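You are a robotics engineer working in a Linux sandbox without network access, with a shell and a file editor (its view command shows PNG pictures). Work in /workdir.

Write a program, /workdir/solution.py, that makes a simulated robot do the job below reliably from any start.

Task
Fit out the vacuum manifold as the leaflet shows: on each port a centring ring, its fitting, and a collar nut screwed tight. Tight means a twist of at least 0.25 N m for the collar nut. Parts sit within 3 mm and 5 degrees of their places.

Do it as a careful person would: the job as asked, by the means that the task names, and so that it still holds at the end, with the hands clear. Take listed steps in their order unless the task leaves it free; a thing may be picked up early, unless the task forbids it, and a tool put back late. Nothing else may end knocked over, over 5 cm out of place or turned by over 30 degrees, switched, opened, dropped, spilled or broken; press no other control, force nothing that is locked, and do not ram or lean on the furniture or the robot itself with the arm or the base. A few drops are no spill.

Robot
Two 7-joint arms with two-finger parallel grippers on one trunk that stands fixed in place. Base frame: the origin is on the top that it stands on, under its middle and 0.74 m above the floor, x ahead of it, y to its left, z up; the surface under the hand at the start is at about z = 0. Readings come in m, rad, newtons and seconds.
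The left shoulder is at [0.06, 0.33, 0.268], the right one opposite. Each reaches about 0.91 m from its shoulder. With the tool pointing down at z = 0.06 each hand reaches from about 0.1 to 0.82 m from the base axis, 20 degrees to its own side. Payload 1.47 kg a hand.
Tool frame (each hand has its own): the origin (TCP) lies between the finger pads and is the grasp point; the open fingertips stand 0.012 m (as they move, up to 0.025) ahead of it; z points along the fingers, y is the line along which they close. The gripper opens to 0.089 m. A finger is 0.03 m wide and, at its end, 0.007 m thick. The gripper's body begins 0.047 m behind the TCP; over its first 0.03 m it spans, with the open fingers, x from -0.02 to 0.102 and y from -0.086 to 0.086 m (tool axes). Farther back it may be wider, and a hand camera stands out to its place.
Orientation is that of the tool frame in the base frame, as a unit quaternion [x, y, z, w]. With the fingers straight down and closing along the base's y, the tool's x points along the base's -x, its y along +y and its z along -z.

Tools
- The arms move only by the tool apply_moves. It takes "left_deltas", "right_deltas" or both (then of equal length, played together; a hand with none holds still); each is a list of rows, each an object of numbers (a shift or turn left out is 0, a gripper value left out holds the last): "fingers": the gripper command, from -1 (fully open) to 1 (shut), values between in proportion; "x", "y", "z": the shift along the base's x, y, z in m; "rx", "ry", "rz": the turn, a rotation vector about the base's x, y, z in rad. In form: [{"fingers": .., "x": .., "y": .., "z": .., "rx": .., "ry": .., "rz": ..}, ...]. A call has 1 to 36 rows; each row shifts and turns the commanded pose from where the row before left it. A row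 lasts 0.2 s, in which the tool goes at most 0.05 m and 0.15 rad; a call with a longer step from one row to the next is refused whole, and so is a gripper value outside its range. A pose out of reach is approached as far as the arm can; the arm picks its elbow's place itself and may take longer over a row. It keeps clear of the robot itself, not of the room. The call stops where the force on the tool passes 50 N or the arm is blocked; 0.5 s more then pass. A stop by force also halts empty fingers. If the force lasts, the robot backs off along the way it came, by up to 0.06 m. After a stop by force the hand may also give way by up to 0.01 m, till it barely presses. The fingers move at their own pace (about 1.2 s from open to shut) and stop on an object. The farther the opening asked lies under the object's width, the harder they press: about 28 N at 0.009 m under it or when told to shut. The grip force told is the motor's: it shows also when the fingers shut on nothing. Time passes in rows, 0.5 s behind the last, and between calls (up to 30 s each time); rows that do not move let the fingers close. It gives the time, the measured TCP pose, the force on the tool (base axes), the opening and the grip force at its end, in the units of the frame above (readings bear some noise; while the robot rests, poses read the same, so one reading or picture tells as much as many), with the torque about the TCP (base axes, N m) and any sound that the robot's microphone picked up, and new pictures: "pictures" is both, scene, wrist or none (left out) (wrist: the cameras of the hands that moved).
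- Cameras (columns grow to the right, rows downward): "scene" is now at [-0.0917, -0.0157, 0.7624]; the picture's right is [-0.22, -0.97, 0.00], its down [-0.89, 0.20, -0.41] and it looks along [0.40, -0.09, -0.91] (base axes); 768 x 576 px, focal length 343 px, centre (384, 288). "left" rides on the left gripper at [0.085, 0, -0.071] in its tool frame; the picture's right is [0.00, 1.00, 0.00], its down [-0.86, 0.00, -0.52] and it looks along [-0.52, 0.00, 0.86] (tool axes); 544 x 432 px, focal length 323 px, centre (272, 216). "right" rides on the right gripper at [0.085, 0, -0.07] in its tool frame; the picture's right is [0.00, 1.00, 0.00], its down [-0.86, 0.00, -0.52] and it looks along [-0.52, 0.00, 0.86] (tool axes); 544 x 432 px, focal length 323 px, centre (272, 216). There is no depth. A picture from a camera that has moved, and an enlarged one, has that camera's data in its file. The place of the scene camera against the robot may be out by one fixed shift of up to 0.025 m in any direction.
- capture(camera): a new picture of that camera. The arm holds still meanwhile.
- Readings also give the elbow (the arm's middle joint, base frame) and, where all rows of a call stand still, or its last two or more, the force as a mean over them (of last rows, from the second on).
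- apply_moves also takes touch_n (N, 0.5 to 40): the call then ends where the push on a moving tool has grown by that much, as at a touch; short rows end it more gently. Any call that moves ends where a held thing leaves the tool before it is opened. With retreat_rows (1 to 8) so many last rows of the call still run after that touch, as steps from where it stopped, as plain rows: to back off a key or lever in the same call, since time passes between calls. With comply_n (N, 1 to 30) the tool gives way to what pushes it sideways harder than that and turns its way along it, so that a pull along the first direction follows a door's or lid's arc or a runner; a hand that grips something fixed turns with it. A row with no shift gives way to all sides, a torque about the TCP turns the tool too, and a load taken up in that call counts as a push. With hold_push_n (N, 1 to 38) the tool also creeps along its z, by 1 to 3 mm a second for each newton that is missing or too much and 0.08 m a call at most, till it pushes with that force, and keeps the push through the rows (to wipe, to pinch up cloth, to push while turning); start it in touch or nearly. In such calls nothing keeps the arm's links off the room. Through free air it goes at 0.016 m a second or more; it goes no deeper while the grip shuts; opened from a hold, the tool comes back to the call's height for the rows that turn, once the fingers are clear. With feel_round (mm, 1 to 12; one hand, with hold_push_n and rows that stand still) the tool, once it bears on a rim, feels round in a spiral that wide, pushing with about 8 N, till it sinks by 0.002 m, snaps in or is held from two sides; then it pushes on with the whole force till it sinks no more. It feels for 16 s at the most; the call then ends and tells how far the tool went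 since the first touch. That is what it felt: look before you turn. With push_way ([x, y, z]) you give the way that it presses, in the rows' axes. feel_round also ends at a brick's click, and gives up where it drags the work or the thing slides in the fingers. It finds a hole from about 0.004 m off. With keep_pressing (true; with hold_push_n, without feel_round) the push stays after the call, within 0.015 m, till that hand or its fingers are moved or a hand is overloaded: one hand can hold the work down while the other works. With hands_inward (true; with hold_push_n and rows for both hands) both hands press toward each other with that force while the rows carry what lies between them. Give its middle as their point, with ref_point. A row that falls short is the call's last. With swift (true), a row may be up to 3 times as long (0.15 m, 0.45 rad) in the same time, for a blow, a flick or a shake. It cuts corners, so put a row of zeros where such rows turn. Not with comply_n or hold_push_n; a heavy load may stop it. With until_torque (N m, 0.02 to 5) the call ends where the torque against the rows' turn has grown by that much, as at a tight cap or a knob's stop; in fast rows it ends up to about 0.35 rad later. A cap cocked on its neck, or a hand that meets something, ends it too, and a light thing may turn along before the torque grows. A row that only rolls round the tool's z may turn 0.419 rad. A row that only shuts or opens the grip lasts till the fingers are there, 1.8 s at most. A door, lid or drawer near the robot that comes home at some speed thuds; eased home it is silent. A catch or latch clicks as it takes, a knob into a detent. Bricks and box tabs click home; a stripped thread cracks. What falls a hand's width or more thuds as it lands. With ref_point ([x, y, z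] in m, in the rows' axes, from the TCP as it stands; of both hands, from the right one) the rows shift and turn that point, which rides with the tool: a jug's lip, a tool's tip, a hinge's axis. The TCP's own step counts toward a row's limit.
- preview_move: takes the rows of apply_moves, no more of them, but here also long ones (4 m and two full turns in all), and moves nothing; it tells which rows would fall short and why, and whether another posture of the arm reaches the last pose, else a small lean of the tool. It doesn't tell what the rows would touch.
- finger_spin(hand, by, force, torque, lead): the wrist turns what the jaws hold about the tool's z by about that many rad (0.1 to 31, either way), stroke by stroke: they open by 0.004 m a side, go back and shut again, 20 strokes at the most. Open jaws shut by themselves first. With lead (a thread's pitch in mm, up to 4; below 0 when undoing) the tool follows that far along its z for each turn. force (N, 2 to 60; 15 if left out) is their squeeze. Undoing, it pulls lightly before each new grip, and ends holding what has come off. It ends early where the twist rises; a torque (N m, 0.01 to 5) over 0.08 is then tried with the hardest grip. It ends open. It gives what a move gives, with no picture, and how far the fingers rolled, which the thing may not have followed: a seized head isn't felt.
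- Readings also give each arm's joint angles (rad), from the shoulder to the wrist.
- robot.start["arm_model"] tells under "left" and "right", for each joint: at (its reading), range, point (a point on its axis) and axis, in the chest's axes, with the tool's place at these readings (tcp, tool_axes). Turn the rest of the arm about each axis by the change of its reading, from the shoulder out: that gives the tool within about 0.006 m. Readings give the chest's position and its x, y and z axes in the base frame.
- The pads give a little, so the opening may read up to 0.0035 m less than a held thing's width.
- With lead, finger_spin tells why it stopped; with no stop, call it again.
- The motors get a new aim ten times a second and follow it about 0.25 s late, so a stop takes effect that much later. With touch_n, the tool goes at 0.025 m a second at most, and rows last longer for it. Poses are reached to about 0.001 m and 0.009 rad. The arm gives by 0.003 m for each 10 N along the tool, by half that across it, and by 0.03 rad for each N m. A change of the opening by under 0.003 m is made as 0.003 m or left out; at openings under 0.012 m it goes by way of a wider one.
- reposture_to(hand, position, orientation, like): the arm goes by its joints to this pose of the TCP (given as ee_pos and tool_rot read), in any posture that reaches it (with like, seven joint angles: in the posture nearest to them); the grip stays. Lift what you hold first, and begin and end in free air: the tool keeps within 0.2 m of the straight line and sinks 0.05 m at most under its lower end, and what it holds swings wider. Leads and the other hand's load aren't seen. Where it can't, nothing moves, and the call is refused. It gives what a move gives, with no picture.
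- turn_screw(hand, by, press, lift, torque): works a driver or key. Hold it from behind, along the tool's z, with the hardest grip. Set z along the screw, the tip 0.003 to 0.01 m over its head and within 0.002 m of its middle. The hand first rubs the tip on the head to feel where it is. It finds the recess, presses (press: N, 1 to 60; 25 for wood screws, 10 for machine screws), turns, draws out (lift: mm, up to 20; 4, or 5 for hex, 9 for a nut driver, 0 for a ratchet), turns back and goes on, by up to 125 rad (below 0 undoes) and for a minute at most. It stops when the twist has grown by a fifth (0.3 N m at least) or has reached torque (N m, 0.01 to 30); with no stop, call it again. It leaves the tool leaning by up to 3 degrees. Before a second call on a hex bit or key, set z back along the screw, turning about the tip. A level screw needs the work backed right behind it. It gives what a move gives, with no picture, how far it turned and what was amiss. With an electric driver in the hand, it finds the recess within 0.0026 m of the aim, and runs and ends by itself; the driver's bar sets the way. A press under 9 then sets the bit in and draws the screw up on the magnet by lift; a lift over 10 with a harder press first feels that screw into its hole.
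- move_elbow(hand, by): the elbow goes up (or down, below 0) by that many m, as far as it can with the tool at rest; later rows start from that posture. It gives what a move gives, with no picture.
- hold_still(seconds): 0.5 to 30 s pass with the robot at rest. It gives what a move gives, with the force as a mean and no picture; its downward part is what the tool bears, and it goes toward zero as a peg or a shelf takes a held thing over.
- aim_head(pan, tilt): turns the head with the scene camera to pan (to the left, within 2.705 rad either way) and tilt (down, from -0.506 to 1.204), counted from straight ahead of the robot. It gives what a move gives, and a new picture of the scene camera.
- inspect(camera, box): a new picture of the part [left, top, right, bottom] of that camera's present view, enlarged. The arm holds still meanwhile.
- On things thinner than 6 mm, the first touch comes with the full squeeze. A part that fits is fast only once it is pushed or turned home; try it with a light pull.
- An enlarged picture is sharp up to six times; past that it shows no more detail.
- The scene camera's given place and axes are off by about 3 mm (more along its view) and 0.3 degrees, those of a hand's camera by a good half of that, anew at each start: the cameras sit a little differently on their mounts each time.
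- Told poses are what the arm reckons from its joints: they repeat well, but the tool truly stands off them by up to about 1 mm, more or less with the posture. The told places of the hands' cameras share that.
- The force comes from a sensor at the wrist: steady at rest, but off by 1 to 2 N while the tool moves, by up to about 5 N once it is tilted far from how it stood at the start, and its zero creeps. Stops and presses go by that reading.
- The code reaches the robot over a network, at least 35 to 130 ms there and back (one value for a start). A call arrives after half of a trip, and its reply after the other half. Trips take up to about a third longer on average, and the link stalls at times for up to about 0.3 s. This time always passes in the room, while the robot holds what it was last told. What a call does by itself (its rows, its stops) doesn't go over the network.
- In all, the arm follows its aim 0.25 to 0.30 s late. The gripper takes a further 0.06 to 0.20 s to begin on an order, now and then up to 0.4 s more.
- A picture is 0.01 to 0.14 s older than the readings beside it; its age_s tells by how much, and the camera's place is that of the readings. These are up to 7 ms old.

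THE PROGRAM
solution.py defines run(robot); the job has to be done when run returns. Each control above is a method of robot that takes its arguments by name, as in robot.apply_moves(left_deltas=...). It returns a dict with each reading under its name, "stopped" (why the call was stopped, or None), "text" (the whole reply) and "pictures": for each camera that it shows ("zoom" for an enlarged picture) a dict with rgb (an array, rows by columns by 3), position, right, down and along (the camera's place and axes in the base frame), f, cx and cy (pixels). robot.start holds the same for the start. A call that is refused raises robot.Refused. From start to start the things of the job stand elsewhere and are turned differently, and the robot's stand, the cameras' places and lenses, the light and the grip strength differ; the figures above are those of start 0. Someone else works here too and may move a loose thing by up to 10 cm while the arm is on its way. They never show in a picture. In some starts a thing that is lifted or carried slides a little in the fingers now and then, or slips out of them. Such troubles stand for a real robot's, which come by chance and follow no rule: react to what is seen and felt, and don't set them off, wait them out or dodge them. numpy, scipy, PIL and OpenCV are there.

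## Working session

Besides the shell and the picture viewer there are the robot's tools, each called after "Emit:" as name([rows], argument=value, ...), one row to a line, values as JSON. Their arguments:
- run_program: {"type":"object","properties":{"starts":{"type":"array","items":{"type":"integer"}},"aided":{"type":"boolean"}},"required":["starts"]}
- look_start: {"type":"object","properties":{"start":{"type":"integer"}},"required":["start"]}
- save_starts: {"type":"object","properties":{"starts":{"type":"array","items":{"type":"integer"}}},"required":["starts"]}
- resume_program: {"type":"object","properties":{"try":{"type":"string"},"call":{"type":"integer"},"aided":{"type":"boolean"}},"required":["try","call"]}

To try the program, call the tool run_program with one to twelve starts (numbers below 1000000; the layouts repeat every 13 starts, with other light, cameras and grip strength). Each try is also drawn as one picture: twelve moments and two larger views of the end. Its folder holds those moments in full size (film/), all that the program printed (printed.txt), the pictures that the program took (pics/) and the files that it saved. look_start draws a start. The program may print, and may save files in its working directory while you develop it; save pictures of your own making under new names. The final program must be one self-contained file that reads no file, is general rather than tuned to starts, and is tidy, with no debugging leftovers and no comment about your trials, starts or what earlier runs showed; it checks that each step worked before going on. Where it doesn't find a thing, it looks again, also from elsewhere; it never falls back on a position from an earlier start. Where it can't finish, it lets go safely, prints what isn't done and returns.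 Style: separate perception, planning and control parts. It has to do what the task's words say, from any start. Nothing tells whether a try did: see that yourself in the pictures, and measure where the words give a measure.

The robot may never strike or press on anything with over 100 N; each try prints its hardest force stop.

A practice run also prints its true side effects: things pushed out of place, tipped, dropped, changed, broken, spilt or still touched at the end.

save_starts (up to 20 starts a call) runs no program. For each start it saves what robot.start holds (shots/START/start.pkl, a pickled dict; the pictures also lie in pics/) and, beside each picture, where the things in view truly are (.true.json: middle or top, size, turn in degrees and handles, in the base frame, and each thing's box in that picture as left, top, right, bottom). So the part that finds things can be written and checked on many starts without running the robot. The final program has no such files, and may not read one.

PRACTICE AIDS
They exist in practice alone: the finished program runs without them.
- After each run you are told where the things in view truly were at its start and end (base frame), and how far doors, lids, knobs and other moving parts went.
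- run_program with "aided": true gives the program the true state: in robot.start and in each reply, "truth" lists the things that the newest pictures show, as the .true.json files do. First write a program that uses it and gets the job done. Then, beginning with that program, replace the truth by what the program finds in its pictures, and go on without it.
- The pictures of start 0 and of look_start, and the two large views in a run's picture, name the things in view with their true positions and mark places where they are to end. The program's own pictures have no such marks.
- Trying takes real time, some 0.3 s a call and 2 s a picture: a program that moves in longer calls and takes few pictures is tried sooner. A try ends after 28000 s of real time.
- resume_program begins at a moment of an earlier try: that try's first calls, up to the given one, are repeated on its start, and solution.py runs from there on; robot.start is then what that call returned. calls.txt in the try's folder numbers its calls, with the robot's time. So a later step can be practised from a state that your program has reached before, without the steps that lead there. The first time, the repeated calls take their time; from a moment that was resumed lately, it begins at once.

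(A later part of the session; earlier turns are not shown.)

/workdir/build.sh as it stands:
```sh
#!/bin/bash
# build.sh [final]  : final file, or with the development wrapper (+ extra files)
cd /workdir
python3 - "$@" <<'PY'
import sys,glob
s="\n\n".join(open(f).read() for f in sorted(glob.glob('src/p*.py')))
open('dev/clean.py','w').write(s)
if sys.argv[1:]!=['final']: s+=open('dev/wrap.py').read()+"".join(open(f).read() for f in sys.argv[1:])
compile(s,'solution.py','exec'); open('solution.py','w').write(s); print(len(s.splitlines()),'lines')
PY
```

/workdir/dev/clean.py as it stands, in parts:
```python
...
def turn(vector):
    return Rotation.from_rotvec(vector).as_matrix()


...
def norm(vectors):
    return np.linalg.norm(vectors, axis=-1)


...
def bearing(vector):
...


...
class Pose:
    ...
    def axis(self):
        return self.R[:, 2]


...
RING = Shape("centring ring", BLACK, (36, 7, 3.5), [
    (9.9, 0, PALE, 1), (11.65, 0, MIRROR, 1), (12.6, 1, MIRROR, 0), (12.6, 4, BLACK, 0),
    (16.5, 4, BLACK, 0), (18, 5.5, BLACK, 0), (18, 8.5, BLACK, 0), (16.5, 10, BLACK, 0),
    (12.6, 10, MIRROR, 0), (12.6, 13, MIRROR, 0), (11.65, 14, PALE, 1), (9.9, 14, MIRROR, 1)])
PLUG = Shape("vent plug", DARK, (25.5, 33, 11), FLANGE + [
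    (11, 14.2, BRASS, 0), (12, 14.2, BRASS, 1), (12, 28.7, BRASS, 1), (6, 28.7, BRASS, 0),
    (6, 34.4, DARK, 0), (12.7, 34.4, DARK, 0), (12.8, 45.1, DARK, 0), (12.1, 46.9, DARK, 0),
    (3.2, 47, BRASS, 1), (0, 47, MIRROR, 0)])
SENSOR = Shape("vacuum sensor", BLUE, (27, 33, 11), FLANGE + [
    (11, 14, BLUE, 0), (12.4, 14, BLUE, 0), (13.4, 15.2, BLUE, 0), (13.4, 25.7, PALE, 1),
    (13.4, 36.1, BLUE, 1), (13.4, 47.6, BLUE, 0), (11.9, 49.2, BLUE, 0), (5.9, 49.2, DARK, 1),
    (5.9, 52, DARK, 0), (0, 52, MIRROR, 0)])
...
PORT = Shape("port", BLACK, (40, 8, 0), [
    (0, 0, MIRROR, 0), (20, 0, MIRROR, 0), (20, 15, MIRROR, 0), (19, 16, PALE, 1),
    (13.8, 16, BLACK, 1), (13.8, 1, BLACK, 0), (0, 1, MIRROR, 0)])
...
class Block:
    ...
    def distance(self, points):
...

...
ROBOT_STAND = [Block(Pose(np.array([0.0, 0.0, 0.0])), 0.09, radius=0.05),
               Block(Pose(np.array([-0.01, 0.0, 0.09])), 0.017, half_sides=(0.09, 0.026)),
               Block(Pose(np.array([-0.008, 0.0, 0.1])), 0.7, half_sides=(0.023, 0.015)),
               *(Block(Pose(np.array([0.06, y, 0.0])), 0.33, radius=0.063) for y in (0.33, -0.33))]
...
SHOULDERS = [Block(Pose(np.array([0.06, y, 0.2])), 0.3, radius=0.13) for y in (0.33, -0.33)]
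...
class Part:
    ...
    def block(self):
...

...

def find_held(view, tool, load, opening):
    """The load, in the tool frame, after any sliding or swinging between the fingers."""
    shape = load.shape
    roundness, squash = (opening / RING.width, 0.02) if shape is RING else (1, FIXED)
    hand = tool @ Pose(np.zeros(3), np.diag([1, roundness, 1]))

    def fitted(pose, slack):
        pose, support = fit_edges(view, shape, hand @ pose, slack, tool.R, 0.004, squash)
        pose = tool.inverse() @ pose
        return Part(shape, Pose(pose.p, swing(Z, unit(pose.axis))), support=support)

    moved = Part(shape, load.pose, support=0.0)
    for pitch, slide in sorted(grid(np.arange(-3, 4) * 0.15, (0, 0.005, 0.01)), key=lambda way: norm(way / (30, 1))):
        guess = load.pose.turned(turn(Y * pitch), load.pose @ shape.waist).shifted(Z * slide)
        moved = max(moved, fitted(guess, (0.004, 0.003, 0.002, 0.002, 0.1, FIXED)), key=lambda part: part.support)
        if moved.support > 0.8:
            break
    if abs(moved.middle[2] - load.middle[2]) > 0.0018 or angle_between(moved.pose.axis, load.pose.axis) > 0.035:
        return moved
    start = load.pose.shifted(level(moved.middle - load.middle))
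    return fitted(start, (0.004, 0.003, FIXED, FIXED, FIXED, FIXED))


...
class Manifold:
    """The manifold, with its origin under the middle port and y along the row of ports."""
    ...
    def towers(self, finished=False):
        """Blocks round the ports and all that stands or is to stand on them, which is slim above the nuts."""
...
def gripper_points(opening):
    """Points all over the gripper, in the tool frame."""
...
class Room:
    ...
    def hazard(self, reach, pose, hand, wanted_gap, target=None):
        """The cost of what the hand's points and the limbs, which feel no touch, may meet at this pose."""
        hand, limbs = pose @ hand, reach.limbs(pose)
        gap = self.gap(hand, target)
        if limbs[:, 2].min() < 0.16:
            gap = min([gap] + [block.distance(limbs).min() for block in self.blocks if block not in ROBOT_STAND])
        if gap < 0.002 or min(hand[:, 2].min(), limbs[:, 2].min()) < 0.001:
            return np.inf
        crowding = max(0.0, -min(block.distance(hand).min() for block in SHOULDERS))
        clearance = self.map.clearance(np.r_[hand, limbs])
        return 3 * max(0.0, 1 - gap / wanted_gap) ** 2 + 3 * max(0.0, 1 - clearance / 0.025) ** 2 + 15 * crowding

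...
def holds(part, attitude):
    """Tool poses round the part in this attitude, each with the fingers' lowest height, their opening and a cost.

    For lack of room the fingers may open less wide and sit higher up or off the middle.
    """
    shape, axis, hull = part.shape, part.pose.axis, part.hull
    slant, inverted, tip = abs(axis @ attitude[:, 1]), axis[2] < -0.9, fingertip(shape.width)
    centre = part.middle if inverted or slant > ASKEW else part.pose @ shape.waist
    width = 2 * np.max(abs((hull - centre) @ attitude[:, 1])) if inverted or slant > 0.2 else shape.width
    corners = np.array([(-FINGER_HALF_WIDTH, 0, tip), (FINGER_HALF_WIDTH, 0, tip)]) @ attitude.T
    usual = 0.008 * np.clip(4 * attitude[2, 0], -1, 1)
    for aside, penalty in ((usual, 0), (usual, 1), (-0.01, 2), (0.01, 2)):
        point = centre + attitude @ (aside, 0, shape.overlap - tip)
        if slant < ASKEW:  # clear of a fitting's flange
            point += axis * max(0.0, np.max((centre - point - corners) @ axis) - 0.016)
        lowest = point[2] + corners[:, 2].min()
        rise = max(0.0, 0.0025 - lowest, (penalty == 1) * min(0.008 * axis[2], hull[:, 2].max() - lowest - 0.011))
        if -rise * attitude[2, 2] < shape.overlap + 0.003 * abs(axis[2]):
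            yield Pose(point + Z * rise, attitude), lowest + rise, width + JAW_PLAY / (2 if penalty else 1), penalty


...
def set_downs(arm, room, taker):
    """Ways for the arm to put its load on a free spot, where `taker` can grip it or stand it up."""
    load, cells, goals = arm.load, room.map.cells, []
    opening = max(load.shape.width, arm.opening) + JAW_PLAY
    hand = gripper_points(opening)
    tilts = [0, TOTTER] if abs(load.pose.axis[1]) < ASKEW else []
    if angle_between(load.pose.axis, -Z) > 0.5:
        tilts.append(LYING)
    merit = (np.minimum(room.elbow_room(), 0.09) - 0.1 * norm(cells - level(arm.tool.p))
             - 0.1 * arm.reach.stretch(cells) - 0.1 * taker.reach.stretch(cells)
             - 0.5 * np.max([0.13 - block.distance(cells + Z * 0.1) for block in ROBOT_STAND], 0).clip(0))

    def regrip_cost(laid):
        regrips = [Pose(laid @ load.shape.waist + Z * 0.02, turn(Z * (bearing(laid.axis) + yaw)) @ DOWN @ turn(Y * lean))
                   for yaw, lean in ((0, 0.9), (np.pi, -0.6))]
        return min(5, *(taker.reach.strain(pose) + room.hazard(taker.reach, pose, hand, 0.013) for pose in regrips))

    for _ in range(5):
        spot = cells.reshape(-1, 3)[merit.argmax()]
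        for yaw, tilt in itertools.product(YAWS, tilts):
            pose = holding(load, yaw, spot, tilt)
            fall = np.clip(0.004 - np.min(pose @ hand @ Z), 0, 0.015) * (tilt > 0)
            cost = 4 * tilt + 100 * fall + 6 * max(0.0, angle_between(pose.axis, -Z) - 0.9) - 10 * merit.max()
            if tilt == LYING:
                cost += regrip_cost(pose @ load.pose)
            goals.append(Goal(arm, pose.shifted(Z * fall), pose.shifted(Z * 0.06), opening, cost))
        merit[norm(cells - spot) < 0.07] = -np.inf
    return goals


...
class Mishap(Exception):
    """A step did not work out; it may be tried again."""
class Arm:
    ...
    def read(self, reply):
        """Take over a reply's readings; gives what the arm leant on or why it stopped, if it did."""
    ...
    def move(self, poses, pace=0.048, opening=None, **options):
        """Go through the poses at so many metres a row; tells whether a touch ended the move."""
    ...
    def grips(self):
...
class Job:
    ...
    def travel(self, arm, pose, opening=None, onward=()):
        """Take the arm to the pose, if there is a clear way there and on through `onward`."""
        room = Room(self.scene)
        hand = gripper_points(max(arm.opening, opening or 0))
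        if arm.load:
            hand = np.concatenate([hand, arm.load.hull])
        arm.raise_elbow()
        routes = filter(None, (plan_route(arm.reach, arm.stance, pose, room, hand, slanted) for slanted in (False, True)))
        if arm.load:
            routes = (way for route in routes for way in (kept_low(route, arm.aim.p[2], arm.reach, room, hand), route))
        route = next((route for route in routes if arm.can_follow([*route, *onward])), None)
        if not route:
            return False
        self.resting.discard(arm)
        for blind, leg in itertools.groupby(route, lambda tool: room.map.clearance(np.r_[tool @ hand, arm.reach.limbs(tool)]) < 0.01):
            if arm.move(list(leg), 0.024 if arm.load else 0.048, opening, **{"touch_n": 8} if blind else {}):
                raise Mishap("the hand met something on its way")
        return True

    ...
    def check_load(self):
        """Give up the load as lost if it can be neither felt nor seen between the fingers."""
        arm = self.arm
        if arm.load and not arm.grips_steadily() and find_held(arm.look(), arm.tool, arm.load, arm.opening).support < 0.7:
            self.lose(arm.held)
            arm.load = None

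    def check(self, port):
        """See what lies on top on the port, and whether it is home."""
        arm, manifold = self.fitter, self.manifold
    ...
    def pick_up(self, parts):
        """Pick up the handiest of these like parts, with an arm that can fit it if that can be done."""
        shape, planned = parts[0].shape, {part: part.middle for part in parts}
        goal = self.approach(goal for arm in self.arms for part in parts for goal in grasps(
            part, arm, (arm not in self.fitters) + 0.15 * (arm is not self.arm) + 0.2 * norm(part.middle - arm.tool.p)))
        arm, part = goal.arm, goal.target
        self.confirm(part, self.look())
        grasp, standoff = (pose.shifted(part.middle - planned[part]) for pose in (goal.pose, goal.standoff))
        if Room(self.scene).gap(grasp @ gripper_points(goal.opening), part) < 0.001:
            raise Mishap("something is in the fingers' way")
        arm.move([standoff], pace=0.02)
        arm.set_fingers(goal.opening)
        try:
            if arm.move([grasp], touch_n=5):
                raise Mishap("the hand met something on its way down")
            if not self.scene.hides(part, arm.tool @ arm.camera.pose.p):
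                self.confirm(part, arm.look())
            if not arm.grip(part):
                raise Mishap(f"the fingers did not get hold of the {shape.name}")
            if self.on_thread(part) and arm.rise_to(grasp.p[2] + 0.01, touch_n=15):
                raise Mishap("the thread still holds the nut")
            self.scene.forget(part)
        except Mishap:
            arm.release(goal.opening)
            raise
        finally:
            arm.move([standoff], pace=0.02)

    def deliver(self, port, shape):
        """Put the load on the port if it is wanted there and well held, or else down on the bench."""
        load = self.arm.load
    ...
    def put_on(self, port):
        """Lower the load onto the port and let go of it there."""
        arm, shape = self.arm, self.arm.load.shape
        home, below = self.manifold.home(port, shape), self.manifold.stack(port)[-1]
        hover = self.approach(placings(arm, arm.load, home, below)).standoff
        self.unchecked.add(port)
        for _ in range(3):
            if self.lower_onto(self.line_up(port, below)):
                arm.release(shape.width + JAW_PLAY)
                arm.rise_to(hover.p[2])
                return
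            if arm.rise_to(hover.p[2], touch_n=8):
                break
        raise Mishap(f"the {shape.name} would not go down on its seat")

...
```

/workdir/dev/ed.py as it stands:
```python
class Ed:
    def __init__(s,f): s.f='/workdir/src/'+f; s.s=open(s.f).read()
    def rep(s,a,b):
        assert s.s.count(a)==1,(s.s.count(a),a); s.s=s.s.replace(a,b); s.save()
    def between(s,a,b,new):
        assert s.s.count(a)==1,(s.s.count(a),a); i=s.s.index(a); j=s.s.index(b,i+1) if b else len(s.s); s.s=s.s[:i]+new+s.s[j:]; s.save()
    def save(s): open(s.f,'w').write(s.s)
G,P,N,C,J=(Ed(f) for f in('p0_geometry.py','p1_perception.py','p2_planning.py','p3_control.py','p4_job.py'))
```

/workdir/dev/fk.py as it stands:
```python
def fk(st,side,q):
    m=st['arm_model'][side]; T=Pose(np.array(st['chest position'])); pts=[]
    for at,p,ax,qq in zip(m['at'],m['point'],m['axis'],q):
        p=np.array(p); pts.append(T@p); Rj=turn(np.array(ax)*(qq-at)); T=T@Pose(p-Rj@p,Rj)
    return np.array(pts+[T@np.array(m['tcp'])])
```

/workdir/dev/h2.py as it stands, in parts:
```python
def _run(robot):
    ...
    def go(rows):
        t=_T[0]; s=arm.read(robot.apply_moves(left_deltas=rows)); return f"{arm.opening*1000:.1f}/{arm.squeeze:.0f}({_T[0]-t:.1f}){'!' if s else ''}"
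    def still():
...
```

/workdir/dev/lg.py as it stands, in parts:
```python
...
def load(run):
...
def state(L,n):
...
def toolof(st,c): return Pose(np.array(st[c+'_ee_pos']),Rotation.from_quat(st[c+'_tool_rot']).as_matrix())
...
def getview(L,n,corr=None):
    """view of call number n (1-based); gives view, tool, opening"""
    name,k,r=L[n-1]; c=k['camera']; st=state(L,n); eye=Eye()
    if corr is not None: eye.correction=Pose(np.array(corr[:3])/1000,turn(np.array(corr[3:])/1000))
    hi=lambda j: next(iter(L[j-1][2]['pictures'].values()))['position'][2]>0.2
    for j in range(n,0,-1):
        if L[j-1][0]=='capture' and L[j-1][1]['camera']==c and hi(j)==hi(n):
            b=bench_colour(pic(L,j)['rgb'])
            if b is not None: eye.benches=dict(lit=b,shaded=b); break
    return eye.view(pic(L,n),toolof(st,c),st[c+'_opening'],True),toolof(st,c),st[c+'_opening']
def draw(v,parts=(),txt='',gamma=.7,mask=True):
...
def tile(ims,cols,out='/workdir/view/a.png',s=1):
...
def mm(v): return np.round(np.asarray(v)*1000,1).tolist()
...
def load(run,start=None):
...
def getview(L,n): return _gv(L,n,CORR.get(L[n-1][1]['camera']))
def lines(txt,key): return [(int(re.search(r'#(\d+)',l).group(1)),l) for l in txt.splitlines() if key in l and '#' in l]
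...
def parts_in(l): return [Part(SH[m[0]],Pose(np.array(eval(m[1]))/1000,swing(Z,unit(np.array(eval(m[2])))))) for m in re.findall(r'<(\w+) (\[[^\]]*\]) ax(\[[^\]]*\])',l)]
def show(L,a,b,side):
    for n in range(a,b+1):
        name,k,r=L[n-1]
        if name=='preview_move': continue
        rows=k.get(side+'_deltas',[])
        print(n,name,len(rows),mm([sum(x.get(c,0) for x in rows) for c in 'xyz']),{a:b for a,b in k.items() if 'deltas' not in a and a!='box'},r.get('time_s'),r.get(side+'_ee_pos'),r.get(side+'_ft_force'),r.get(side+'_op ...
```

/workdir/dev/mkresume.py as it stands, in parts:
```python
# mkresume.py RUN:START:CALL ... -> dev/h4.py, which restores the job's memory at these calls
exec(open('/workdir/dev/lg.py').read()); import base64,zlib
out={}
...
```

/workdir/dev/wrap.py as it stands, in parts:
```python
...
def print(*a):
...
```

```bash
cd /workdir && cat > /tmp/a.py <<'E'
exec(open('/workdir/dev/lg.py').read()); exec(open('/workdir/dev/fk.py').read())
st,L,txt=load(29,32)
for n,l in lines(txt,''):
    if (167<n<188 or 369<n<376) and any(k in l for k in('find_held','line_up','lower_onto','heard')): print(re.sub(r'^.*?\]\s+(\w+).*->',r'\1',l)[:170],n)
def sh(a,b):
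    for n in range(a,b):
        name,k,r=L[n-1]
        if name=='preview_move': continue
        side='left' if 'left_deltas' in k or 'left' in k.values() else 'right'
        print(n,name[:7],side[0],len(k.get(side+'_deltas',[])),r.get('time_s'),r.get(side+'_ee_pos'),r.get(side+'_ft_force'),r.get(side+'_opening'),(r['stopped'] or '')[11:18],[(t['name'][-4:],t['centre']) for t in r.get('truth',[]) if t['name'][-4:] in('nsor','ring')])
sh(175,191); sh(369,376)
ims=[draw(getview(L,n)[0],[],str(n),mask=False) for n in (168,179,316,370)]; tile(ims,4,s=0.6)
E
python3 /tmp/a.py
```

```text
find_held <sensor [0.9, -0.1, 46.4] ax[-0.007, -0.0, -1.0] l1.00 s0.95>  168
line_up <ring [209.6, -159.3, 72.0] ax[0.0, 0.0, 1.0] l0.89 s0.74>  168
lower_onto True tcp[210.3, -159.2, 130.9] F[0.1, 0.6, -0.8] op0.0267 sq27.6 held<sensor [210.3, -158.9, 84.5] ax[-0.004, 0.005, 1.0] l1.00 s1.00> 176
find_held <sensor [0.3, 0.0, 46.1] ax[0.0, -0.0, -1.0] l1.00 s0.98>  370
line_up <ring [209.3, -159.5, 72.0] ax[0.0, 0.0, 1.0] l0.93 s0.87>  370
lower_onto True tcp[209.6, -159.1, 129.0] F[-0.3, -0.1, -0.5] op0.0267 sq28.6 held<sensor [209.7, -159.4, 82.9] ax[-0.003, -0.0, 1.0] l1.00 s1.00> 372
[1052 #373]      heard: thud 373
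[1054 #374]      heard: thud 374
175 apply_m r 2 624.5 [0.2104, -0.1594, 0.137] [0.1, 0.3, -1.1] 0.0267  [('ring', [0.21, -0.248, 0.079]), ('ring', [0.21, -0.069, 0.079]), ('nsor', [0.21, -0.159, 0.116]), ('ring', [0.209, -0.158, 0.079])]
176 apply_m r 9 626.9 [0.2103, -0.1592, 0.1309] [0.1, 0.6, -0.8] 0.0267 row 9 ( [('ring', [0.21, -0.248, 0.079]), ('ring', [0.21, -0.069, 0.079]), ('nsor', [0.21, -0.159, 0.11]), ('ring', [0.209, -0.158, 0.079])]
177 apply_m r 1 628.1 [0.2104, -0.1592, 0.1309] [0.2, 0.5, 0.0] 0.0409  [('ring', [0.21, -0.248, 0.079]), ('ring', [0.21, -0.069, 0.079]), ('nsor', [0.21, -0.159, 0.108]), ('ring', [0.21, -0.158, 0.079])]
178 apply_m r 4 629.5 [0.2101, -0.1593, 0.1826] [0.1, 0.3, -0.1] 0.0409  [('ring', [0.21, -0.248, 0.079]), ('ring', [0.21, -0.069, 0.079]), ('nsor', [0.21, -0.159, 0.108]), ('ring', [0.21, -0.158, 0.079])]
179 inspect r 0 None None None None  [('ring', [0.21, -0.248, 0.079]), ('ring', [0.21, -0.069, 0.079]), ('nsor', [0.21, -0.159, 0.108]), ('ring', [0.21, -0.158, 0.079])]
180 move_el r 0 632.1 [0.2101, -0.1594, 0.1824] [0.4, 0.3, 0.2] 0.0409  [('ring', [0.21, -0.248, 0.079]), ('ring', [0.21, -0.069, 0.079]), ('nsor', [0.21, -0.159, 0.108]), ('ring', [0.21, -0.158, 0.079])]
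182 apply_m r 22 637.2 [0.2464, -0.5647, 0.3606] [0.4, 0.2, -0.3] 0.0409  [('ring', [0.21, -0.248, 0.079]), ('ring', [0.21, -0.069, 0.079]), ('nsor', [0.21, -0.159, 0.108]), ('ring', [0.21, -0.158, 0.079])]
183 move_el l 0 638.4 [0.2471, 0.5649, 0.3598] [-0.4, 0.0, 0.0] 0.0887  [('ring', [0.21, -0.248, 0.079]), ('ring', [0.21, -0.069, 0.079]), ('nsor', [0.21, -0.159, 0.108]), ('ring', [0.21, -0.158, 0.079])]
186 apply_m l 36 648.5 [0.1266, -0.1552, 0.1183] [-0.7, -0.1, 0.1] 0.0307  [('ring', [0.21, -0.248, 0.079]), ('ring', [0.21, -0.069, 0.079]), ('nsor', [0.14, -0.155, 0.024]), ('ring', [0.171, -0.144, 0.041])]
187 apply_m l 4 649.9 [0.0805, -0.1595, 0.0919] [-0.4, -0.2, -0.1] 0.0299  [('ring', [0.21, -0.248, 0.079]), ('ring', [0.21, -0.069, 0.079]), ('nsor', [0.114, -0.138, 0.016]), ('ring', [0.154, -0.086, 0.007])]
188 capture l 0 None None None None  [('ring', [0.21, -0.248, 0.079]), ('ring', [0.21, -0.069, 0.079]), ('nsor', [0.114, -0.138, 0.016]), ('ring', [0.154, -0.086, 0.007])]
189 inspect l 0 None None None None  [('ring', [0.21, -0.248, 0.079]), ('ring', [0.21, -0.069, 0.079]), ('nsor', [0.114, -0.138, 0.016]), ('ring', [0.154, -0.086, 0.007])]
190 inspect l 0 None None None None  [('ring', [0.21, -0.248, 0.079]), ('ring', [0.21, -0.069, 0.079]), ('nsor', [0.114, -0.138, 0.016]), ('ring', [0.154, -0.086, 0.007])]
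369 apply_m l 17 1045.7 [0.2089, -0.1586, 0.1819] [-0.3, -0.3, -0.6] 0.0267  [('ring', [0.21, -0.248, 0.079]), ('ring', [0.21, -0.069, 0.079]), ('nsor', [0.209, -0.158, 0.162]), ('ring', [0.21, -0.158, 0.079])]
370 inspect l 0 None None None None  [('ring', [0.21, -0.248, 0.079]), ('ring', [0.21, -0.069, 0.079]), ('nsor', [0.209, -0.158, 0.162]), ('ring', [0.21, -0.158, 0.079])]
371 apply_m l 2 1048.5 [0.2092, -0.159, 0.1361] [-0.1, -0.3, -0.5] 0.0267  [('ring', [0.21, -0.248, 0.079]), ('ring', [0.21, -0.069, 0.079]), ('nsor', [0.21, -0.158, 0.116]), ('ring', [0.21, -0.158, 0.079])]
372 apply_m l 9 1050.9 [0.2096, -0.1591, 0.129] [-0.3, -0.1, -0.5] 0.0267  [('ring', [0.21, -0.248, 0.079]), ('ring', [0.21, -0.069, 0.079]), ('nsor', [0.21, -0.158, 0.109]), ('ring', [0.21, -0.158, 0.079])]
373 apply_m l 1 1052.1 [0.2097, -0.1591, 0.129] [-0.4, -0.2, 0.2] 0.0409  [('ring', [0.2, -0.246, 0.083]), ('ring', [0.21, -0.069, 0.079]), ('nsor', [0.108, -0.183, 0.017]), ('ring', [0.136, -0.156, 0.021])]
374 apply_m l 4 1053.5 [0.2096, -0.1588, 0.1822] [-0.3, -0.2, 0.2] 0.0409  [('ring', [0.198, -0.245, 0.083]), ('ring', [0.21, -0.069, 0.079]), ('nsor', [-0.381, -0.174, -0.582]), ('ring', [0.068, -0.023, 0.007])]
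375 inspect l 0 None None None None  [('ring', [0.198, -0.245, 0.083]), ('ring', [0.21, -0.069, 0.079]), ('nsor', [-0.451, -0.117, -0.564]), ('ring', [0.068, -0.023, 0.007])]
```

View /workdir/view/a.png

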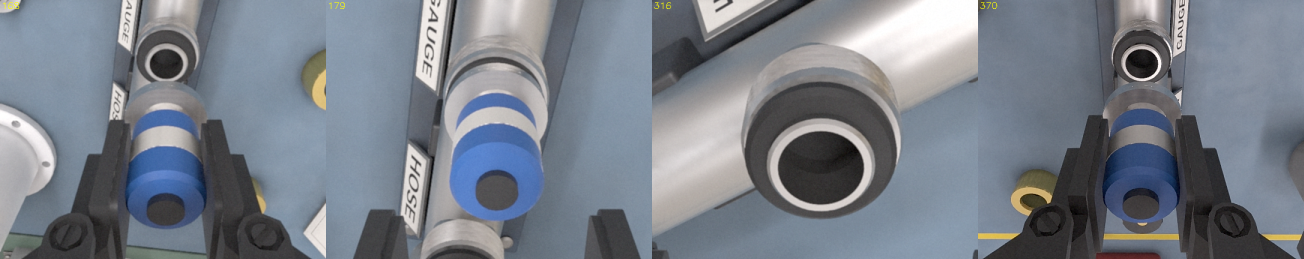

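```bash
cd /workdir && cat > /tmp/a.py <<'E'
exec(open('/workdir/dev/lg.py').read()); exec(open('/workdir/dev/fk.py').read())
st,L,txt=load(29,32)
m=Manifold(Pose(np.array([0.21,-0.158,0]))); m.stacks=[[PORT,RING,PLUG],[PORT,RING,SENSOR],[PORT,RING]]
print(L[183][2]['text'][:300])
t=toolof(state(L,185),'left'); hand=gripper_points(0.03); big=gripper_points(0.0887)
for k,r in enumerate(L[185][1]['left_deltas']+L[186][1]['left_deltas']):
    t=Pose(t.p+[r[c] for c in 'xyz'],turn([r['r'+c] for c in 'xyz'])@t.R)
    if k>26: print(k,mm(t.p),round(bearing(t.R[:,0]),2),mm(min(b.distance(t@hand).min() for b in m.towers())),mm(min(b.distance(t@big).min() for b in m.towers())),mm(min(b.distance(t@big).min() for b in ROBOT_STAND)))
for n in (413,439):
    r=L[n-1][2]
    for s in('left','right'): print(n,s,r[s+'_joint angles'],[np.round(p*1000).astype(int).tolist() for p in fk(st,s,r[s+'_joint angles'])[3:]])
    print(toolof(state(L,n-1),'left').p,[mm([x[c] for c in 'xyz']) for x in L[n-1][1]['left_deltas'][:5]],L[n-2][2]['text'][:100])
E
python3 /tmp/a.py
```

```text
left hand would fall short: row 27, 28 (row 27: the arm would meet the other arm; short by 0.202 m and 0.0 rad; another posture of the arm reaches the last pose)
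27 [307.0, -93.3, 225.9] -2.77 72.4 84.8 175.8
28 [285.9, -104.3, 212.5] -2.83 59.0 66.4 156.8
29 [264.8, -115.2, 199.1] -2.88 40.6 53.0 139.3
30 [242.7, -124.1, 185.7] -2.94 27.2 39.6 124.9
31 [220.7, -133.0, 172.3] -2.99 13.9 26.2 113.0
32 [197.9, -139.7, 158.9] -3.04 0.5 12.8 99.9
33 [175.1, -146.4, 145.6] -3.1 5.5 20.6 79.7
34 [151.7, -150.8, 132.2] 3.13 23.7 32.8 57.6
35 [128.4, -155.3, 118.8] 3.08 42.2 42.2 38.9
36 [104.7, -157.5, 105.4] 3.02 49.4 49.4 27.9
37 [81.0, -159.6, 92.0] 2.97 55.3 55.3 22.3
38 [81.0, -159.6, 92.0] 2.97 55.3 55.3 22.3
39 [81.0, -159.6, 92.0] 2.97 55.3 55.3 22.3
413 left [0.829, 0.169, 0.791, 2.199, -0.428, 0.843, -1.388] [[90, 242, 551], [56, -61, 376], [56, -61, 376], [51, -136, 278], [80, -141, 132]]
413 right [0.133, -0.826, -0.625, 2.164, -0.443, 1.688, -0.977] [[-121, -385, 498], [176, -539, 607], [176, -539, 607], [246, -566, 510], [246, -565, 360]]
[ 0.0659 -0.1473  0.0892] [[-0.0, 0.1, -0.2], [15.3, 6.7, 43.8], [14.8, 7.2, 43.8], [14.4, 7.6, 43.8], [13.9, 8.1, 43.8]] every row is in reach
439 left [0.733, 0.222, 0.901, 2.189, -0.508, 0.862, -1.323] [[104, 235, 547], [58, -65, 370], [58, -65, 370], [49, -138, 271], [79, -142, 125]]
439 right [0.133, -0.826, -0.625, 2.164, -0.442, 1.688, -0.977] [[-121, -385, 498], [176, -539, 607], [176, -539, 607], [246, -566, 510], [246, -565, 360]]
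[ 0.0664 -0.1476  0.0896] [[0.1, -0.0, 0.1], [11.2, 4.9, 32.1], [11.0, 5.2, 32.1], [10.7, 5.4, 32.1], [10.5, 5.7, 32.1]] every row is in reach
```

```bash
cd /workdir && cat > /tmp/a.py <<'E'
exec(open('/workdir/dev/lg.py').read()); exec(open('/workdir/dev/fk.py').read())
st,L,txt=load(29,32)
for n in list(range(405,416))+[437,439]:
    name,k,r=L[n-1]
    if 'left_ee_pos' in r: print(n,name,[x[:5] for x in k],k.get('hand'),r['time_s'],r['left_ee_pos'],r['left_elbow'],r['right_ee_pos'],r['right_elbow'],r['right_joint angles'][:3],[x for x in r if 'leant' in x])
    elif name=='preview_move': print(n,r['text'][:130])
E
python3 /tmp/a.py; ls runs/029_start32/film
```

```text
405 apply_moves ['left_'] None 1101.6 [0.0663, -0.1475, 0.029] [0.119, 0.1729, 0.5141] [0.2466, -0.5653, 0.3602] [-0.121, -0.3851, 0.4981] [0.133, -0.826, -0.625] []
406 apply_moves ['left_'] None 1103.2 [0.0659, -0.1473, 0.0892] [0.1039, 0.2099, 0.537] [0.2466, -0.5653, 0.3602] [-0.121, -0.3851, 0.4981] [0.133, -0.826, -0.625] []
411 left hand would fall short: row 1, 2, 3, 4, 5, 6, 7, 8, 9, 10, 11, 12, 13, 14 (row 1: the arm would meet the other arm; short by 0
412 every row is in reach
413 apply_moves ['left_'] None 1107.2 [0.0804, -0.1411, 0.1312] [0.0909, 0.2419, 0.5511] [0.2465, -0.5653, 0.3602] [-0.121, -0.3851, 0.4981] [0.133, -0.826, -0.625] ['the right upper arm leant on something, up to 9 N']
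437 left hand would fall short: row 1, 2, 3, 4, 5, 6, 7, 8, 9, 10, 11, 12, 13, 14, 15, 16, 17, 18 (row 1: the arm would meet the other
439 apply_moves ['left_'] None 1151.8 [0.0789, -0.1421, 0.125] [0.104, 0.2349, 0.5469] [0.2466, -0.5653, 0.3602] [-0.121, -0.3851, 0.4981] [0.133, -0.826, -0.625] []
00_0s.png
01_44s.png
02_87s.png
03_150s.png
04_214s.png
05_298s.png
06_428s.png
07_591s.png
08_819s.png
09_1009s.png
10_1178s.png
11_1323s.png
```

```bash
cd /workdir && cat > /tmp/e.py <<'E'
exec(open('/workdir/dev/ed.py').read())
J.rep('''        hand = gripper_points(max(arm.opening, opening or 0))
        if arm.load:
            hand = np.concatenate([hand, arm.load.hull])
''','''        hand = np.unique(np.r_[gripper_points(arm.opening), gripper_points(opening or arm.opening)], axis=0)
        if arm.load:
            hand = np.r_[hand, arm.load.hull]
''')
J.rep('''        finally:
            arm.move([standoff], pace=0.02)
''','''        finally:
            arm.move([standoff], pace=0.02)
        if not arm.grips() and not self.check_load():
            raise Mishap(f"the {shape.name} did not come along")
''')
J.rep('''        """Give up the load as lost if it can be neither felt nor seen between the fingers."""''',
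'''        """Whether a load can still be felt or seen between the fingers; if not, it is given up as lost."""''')
J.rep('''            arm.load = None

    def check(''','''            arm.load = None
        return bool(arm.load)

    def check(''')
N.rep("(-0.01, 2), (0.01, 2))","(-0.008, 2), (0.008, 2), (0, 1.5))")
N.rep("< shape.overlap + 0.003 * abs(axis[2]):","< shape.overlap - 0.001:")
N.rep('''        crowding = max(0.0, -min(block.distance(hand).min() for block in SHOULDERS))
        clearance = self.map.clearance(np.r_[hand, limbs])
''','''        (own, other), both = SHOULDERS[::int(reach.outward)], np.r_[hand, limbs]
        crowding = max(0.0, -own.distance(hand).min(), 0.02 - other.distance(both).min())
        clearance = self.map.clearance(both)
''')
N.rep("- 0.5 * np.max([0.13 - block.distance","- 0.5 * np.max([0.16 - block.distance")
E
python3 /tmp/e.py && bash build.sh && (python3 dev/feas.py manifold > /tmp/o1 2>&1 & python3 dev/feas.py post > /tmp/o2 2>&1; wait); cat /tmp/o1 /tmp/o2; python3 /tmp/b.py | head -8
cat > dev/sweep.py <<'E'
# the least gap between the hand and the built-up ports along the long moves of a run
exec(open('/workdir/dev/lg.py').read())
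for d in sorted(sum((glob.glob(f'/workdir/runs/{int(r):03d}_start*') for r in sys.argv[1:]),[])):
    run,s=d.split('/')[-1].split('_start'); st,L,txt=load(run,s); ups=lines(txt,' uppermost '); out=[]
    for n in range(1,len(L)+1):
        name,k,r=L[n-1]
        if name!='apply_moves' or not isinstance(r,dict): continue
        side='left' if 'left_deltas' in k else 'right'; rows=k[side+'_deltas']
        if norm(np.array([sum(x.get(c,0) for x in rows) for c in 'xy']))<0.03: continue
        tops={l.split('uppermost ')[1][0]:parts_in(l)[0].block for j,l in ups if j<n}
        if not tops: continue
        t=toolof(state(L,n-1),side); hand=gripper_points(r[side+'_opening']); g=1
        for x in rows:
            for _ in range(3):
                t=Pose(t.p+[x[c]/3 for c in 'xyz'],turn([x['r'+c]/3 for c in 'xyz'])@t.R); g=min(g,*(b.distance(t@hand).min() for b in tops.values()))
        out.append((round(g*1000),n))
    print(run,s,sorted(out)[:4])
E
python3 dev/sweep.py 23 27
```

```text
1896 lines
manifold vent plug 20 of 20, cost 9.0 2.6s []
manifold hose nozzle 20 of 20, cost 10.2 2.8s []
manifold centring ring 20 of 20, cost 8.0 4.5s []
manifold collar nut 20 of 20, cost 8.4 1.6s []
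post vent plug 20 of 20, cost 10.3 2.7s []
post hose nozzle 20 of 20, cost 9.3 2.4s []
post centring ring 20 of 20, cost 7.9 5.5s []
post collar nut 20 of 20, cost 7.2 1.8s []
vent plug [461.2, -253.6] b2.7: | l lean 0.88 set -0.84 [390.  20.] tilt 0.00 1s
hose nozzle [460.5, -164.7] b3.1: | l lean -0.63 set 1.01 [ 370. -240.] tilt 0.20 1s
vacuum sensor [414.5, -113.1] b-1.2: | r lean -0.50 set 0.99 [390. -60.] tilt 0.20 1s
collar nut [308.8, -315.4] b-1.6: | r lean -0.50 set 1.04 [390. -60.] tilt 1.60 | r lean -0.38 set 1.00 [390. -60.] tilt 0.20 2s
vent plug [386.3, -44.8] b2.4: | r lean -0.50 set 1.01 [390.  40.] tilt 0.20 1s
hose nozzle [399.6, -169.3] b-1.2: | r lean -0.63 set 1.01 [390. -60.] tilt 0.20 1s
vacuum sensor [199.7, 67.7] b2.0: | r lean -0.50 set 0.99 [380.  80.] tilt 0.20 1s
collar nut [472.7, 179.7] b-1.6: | r lean 0.88 set -0.67 [390.  30.] tilt 1.60 | r lean -0.38 set 1.00 [390.  40.] tilt 0.20 2s
023 20 [(21, 137), (22, 222), (24, 145), (25, 153)]
023 21 [(22, 190), (22, 288), (24, 173), (25, 156)]
023 24 [(13, 264), (20, 169), (21, 265), (22, 177)]
023 27 [(25, 165), (28, 149), (29, 218), (36, 157)]
023 28 [(17, 197), (20, 260), (22, 205), (23, 268)]
023 29 [(25, 409), (26, 431), (28, 395), (30, 417)]
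027 102 [(11, 342), (13, 481), (17, 387), (20, 300)]
027 29 [(19, 255), (22, 132), (22, 238), (23, 229)]
027 31 [(10, 206), (10, 210), (15, 185), (16, 178)]
027 32 [(16, 212), (28, 117), (33, 179), (38, 163)]
027 33 [(22, 169), (22, 216), (24, 178), (24, 193)]
027 34 [(16, 355), (19, 326), (21, 214), (21, 346)]
```

```bash
cd /workdir && ls && wc -l src/*.py && cat build.sh && ls runs 2>/dev/null | tail -5; ls
```

```text
build.sh
dev
mont.py
pics
runs
shots
solution.py
src
src_v0
start0
view
  262 src/p0_geometry.py
  642 src/p1_perception.py
  313 src/p2_planning.py
  169 src/p3_control.py
  433 src/p4_job.py
 1819 total
#!/bin/bash
# build.sh [final]  : final file, or with the development wrapper (+ extra files)
cd /workdir
python3 - "$@" <<'PY'
import sys,glob
s="\n\n".join(open(f).read() for f in sorted(glob.glob('src/p*.py')))
open('dev/clean.py','w').write(s)
if sys.argv[1:]!=['final']: s+=open('dev/wrap.py').read()+"".join(open(f).read() for f in sys.argv[1:])
compile(s,'solution.py','exec'); open('solution.py','w').write(s); print(len(s.splitlines()),'lines')
PY
027_start32
027_start33
027_start34
028_start33
029_start32
build.sh
dev
mont.py
pics
runs
shots
solution.py
src
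src_v0
start0
view
```

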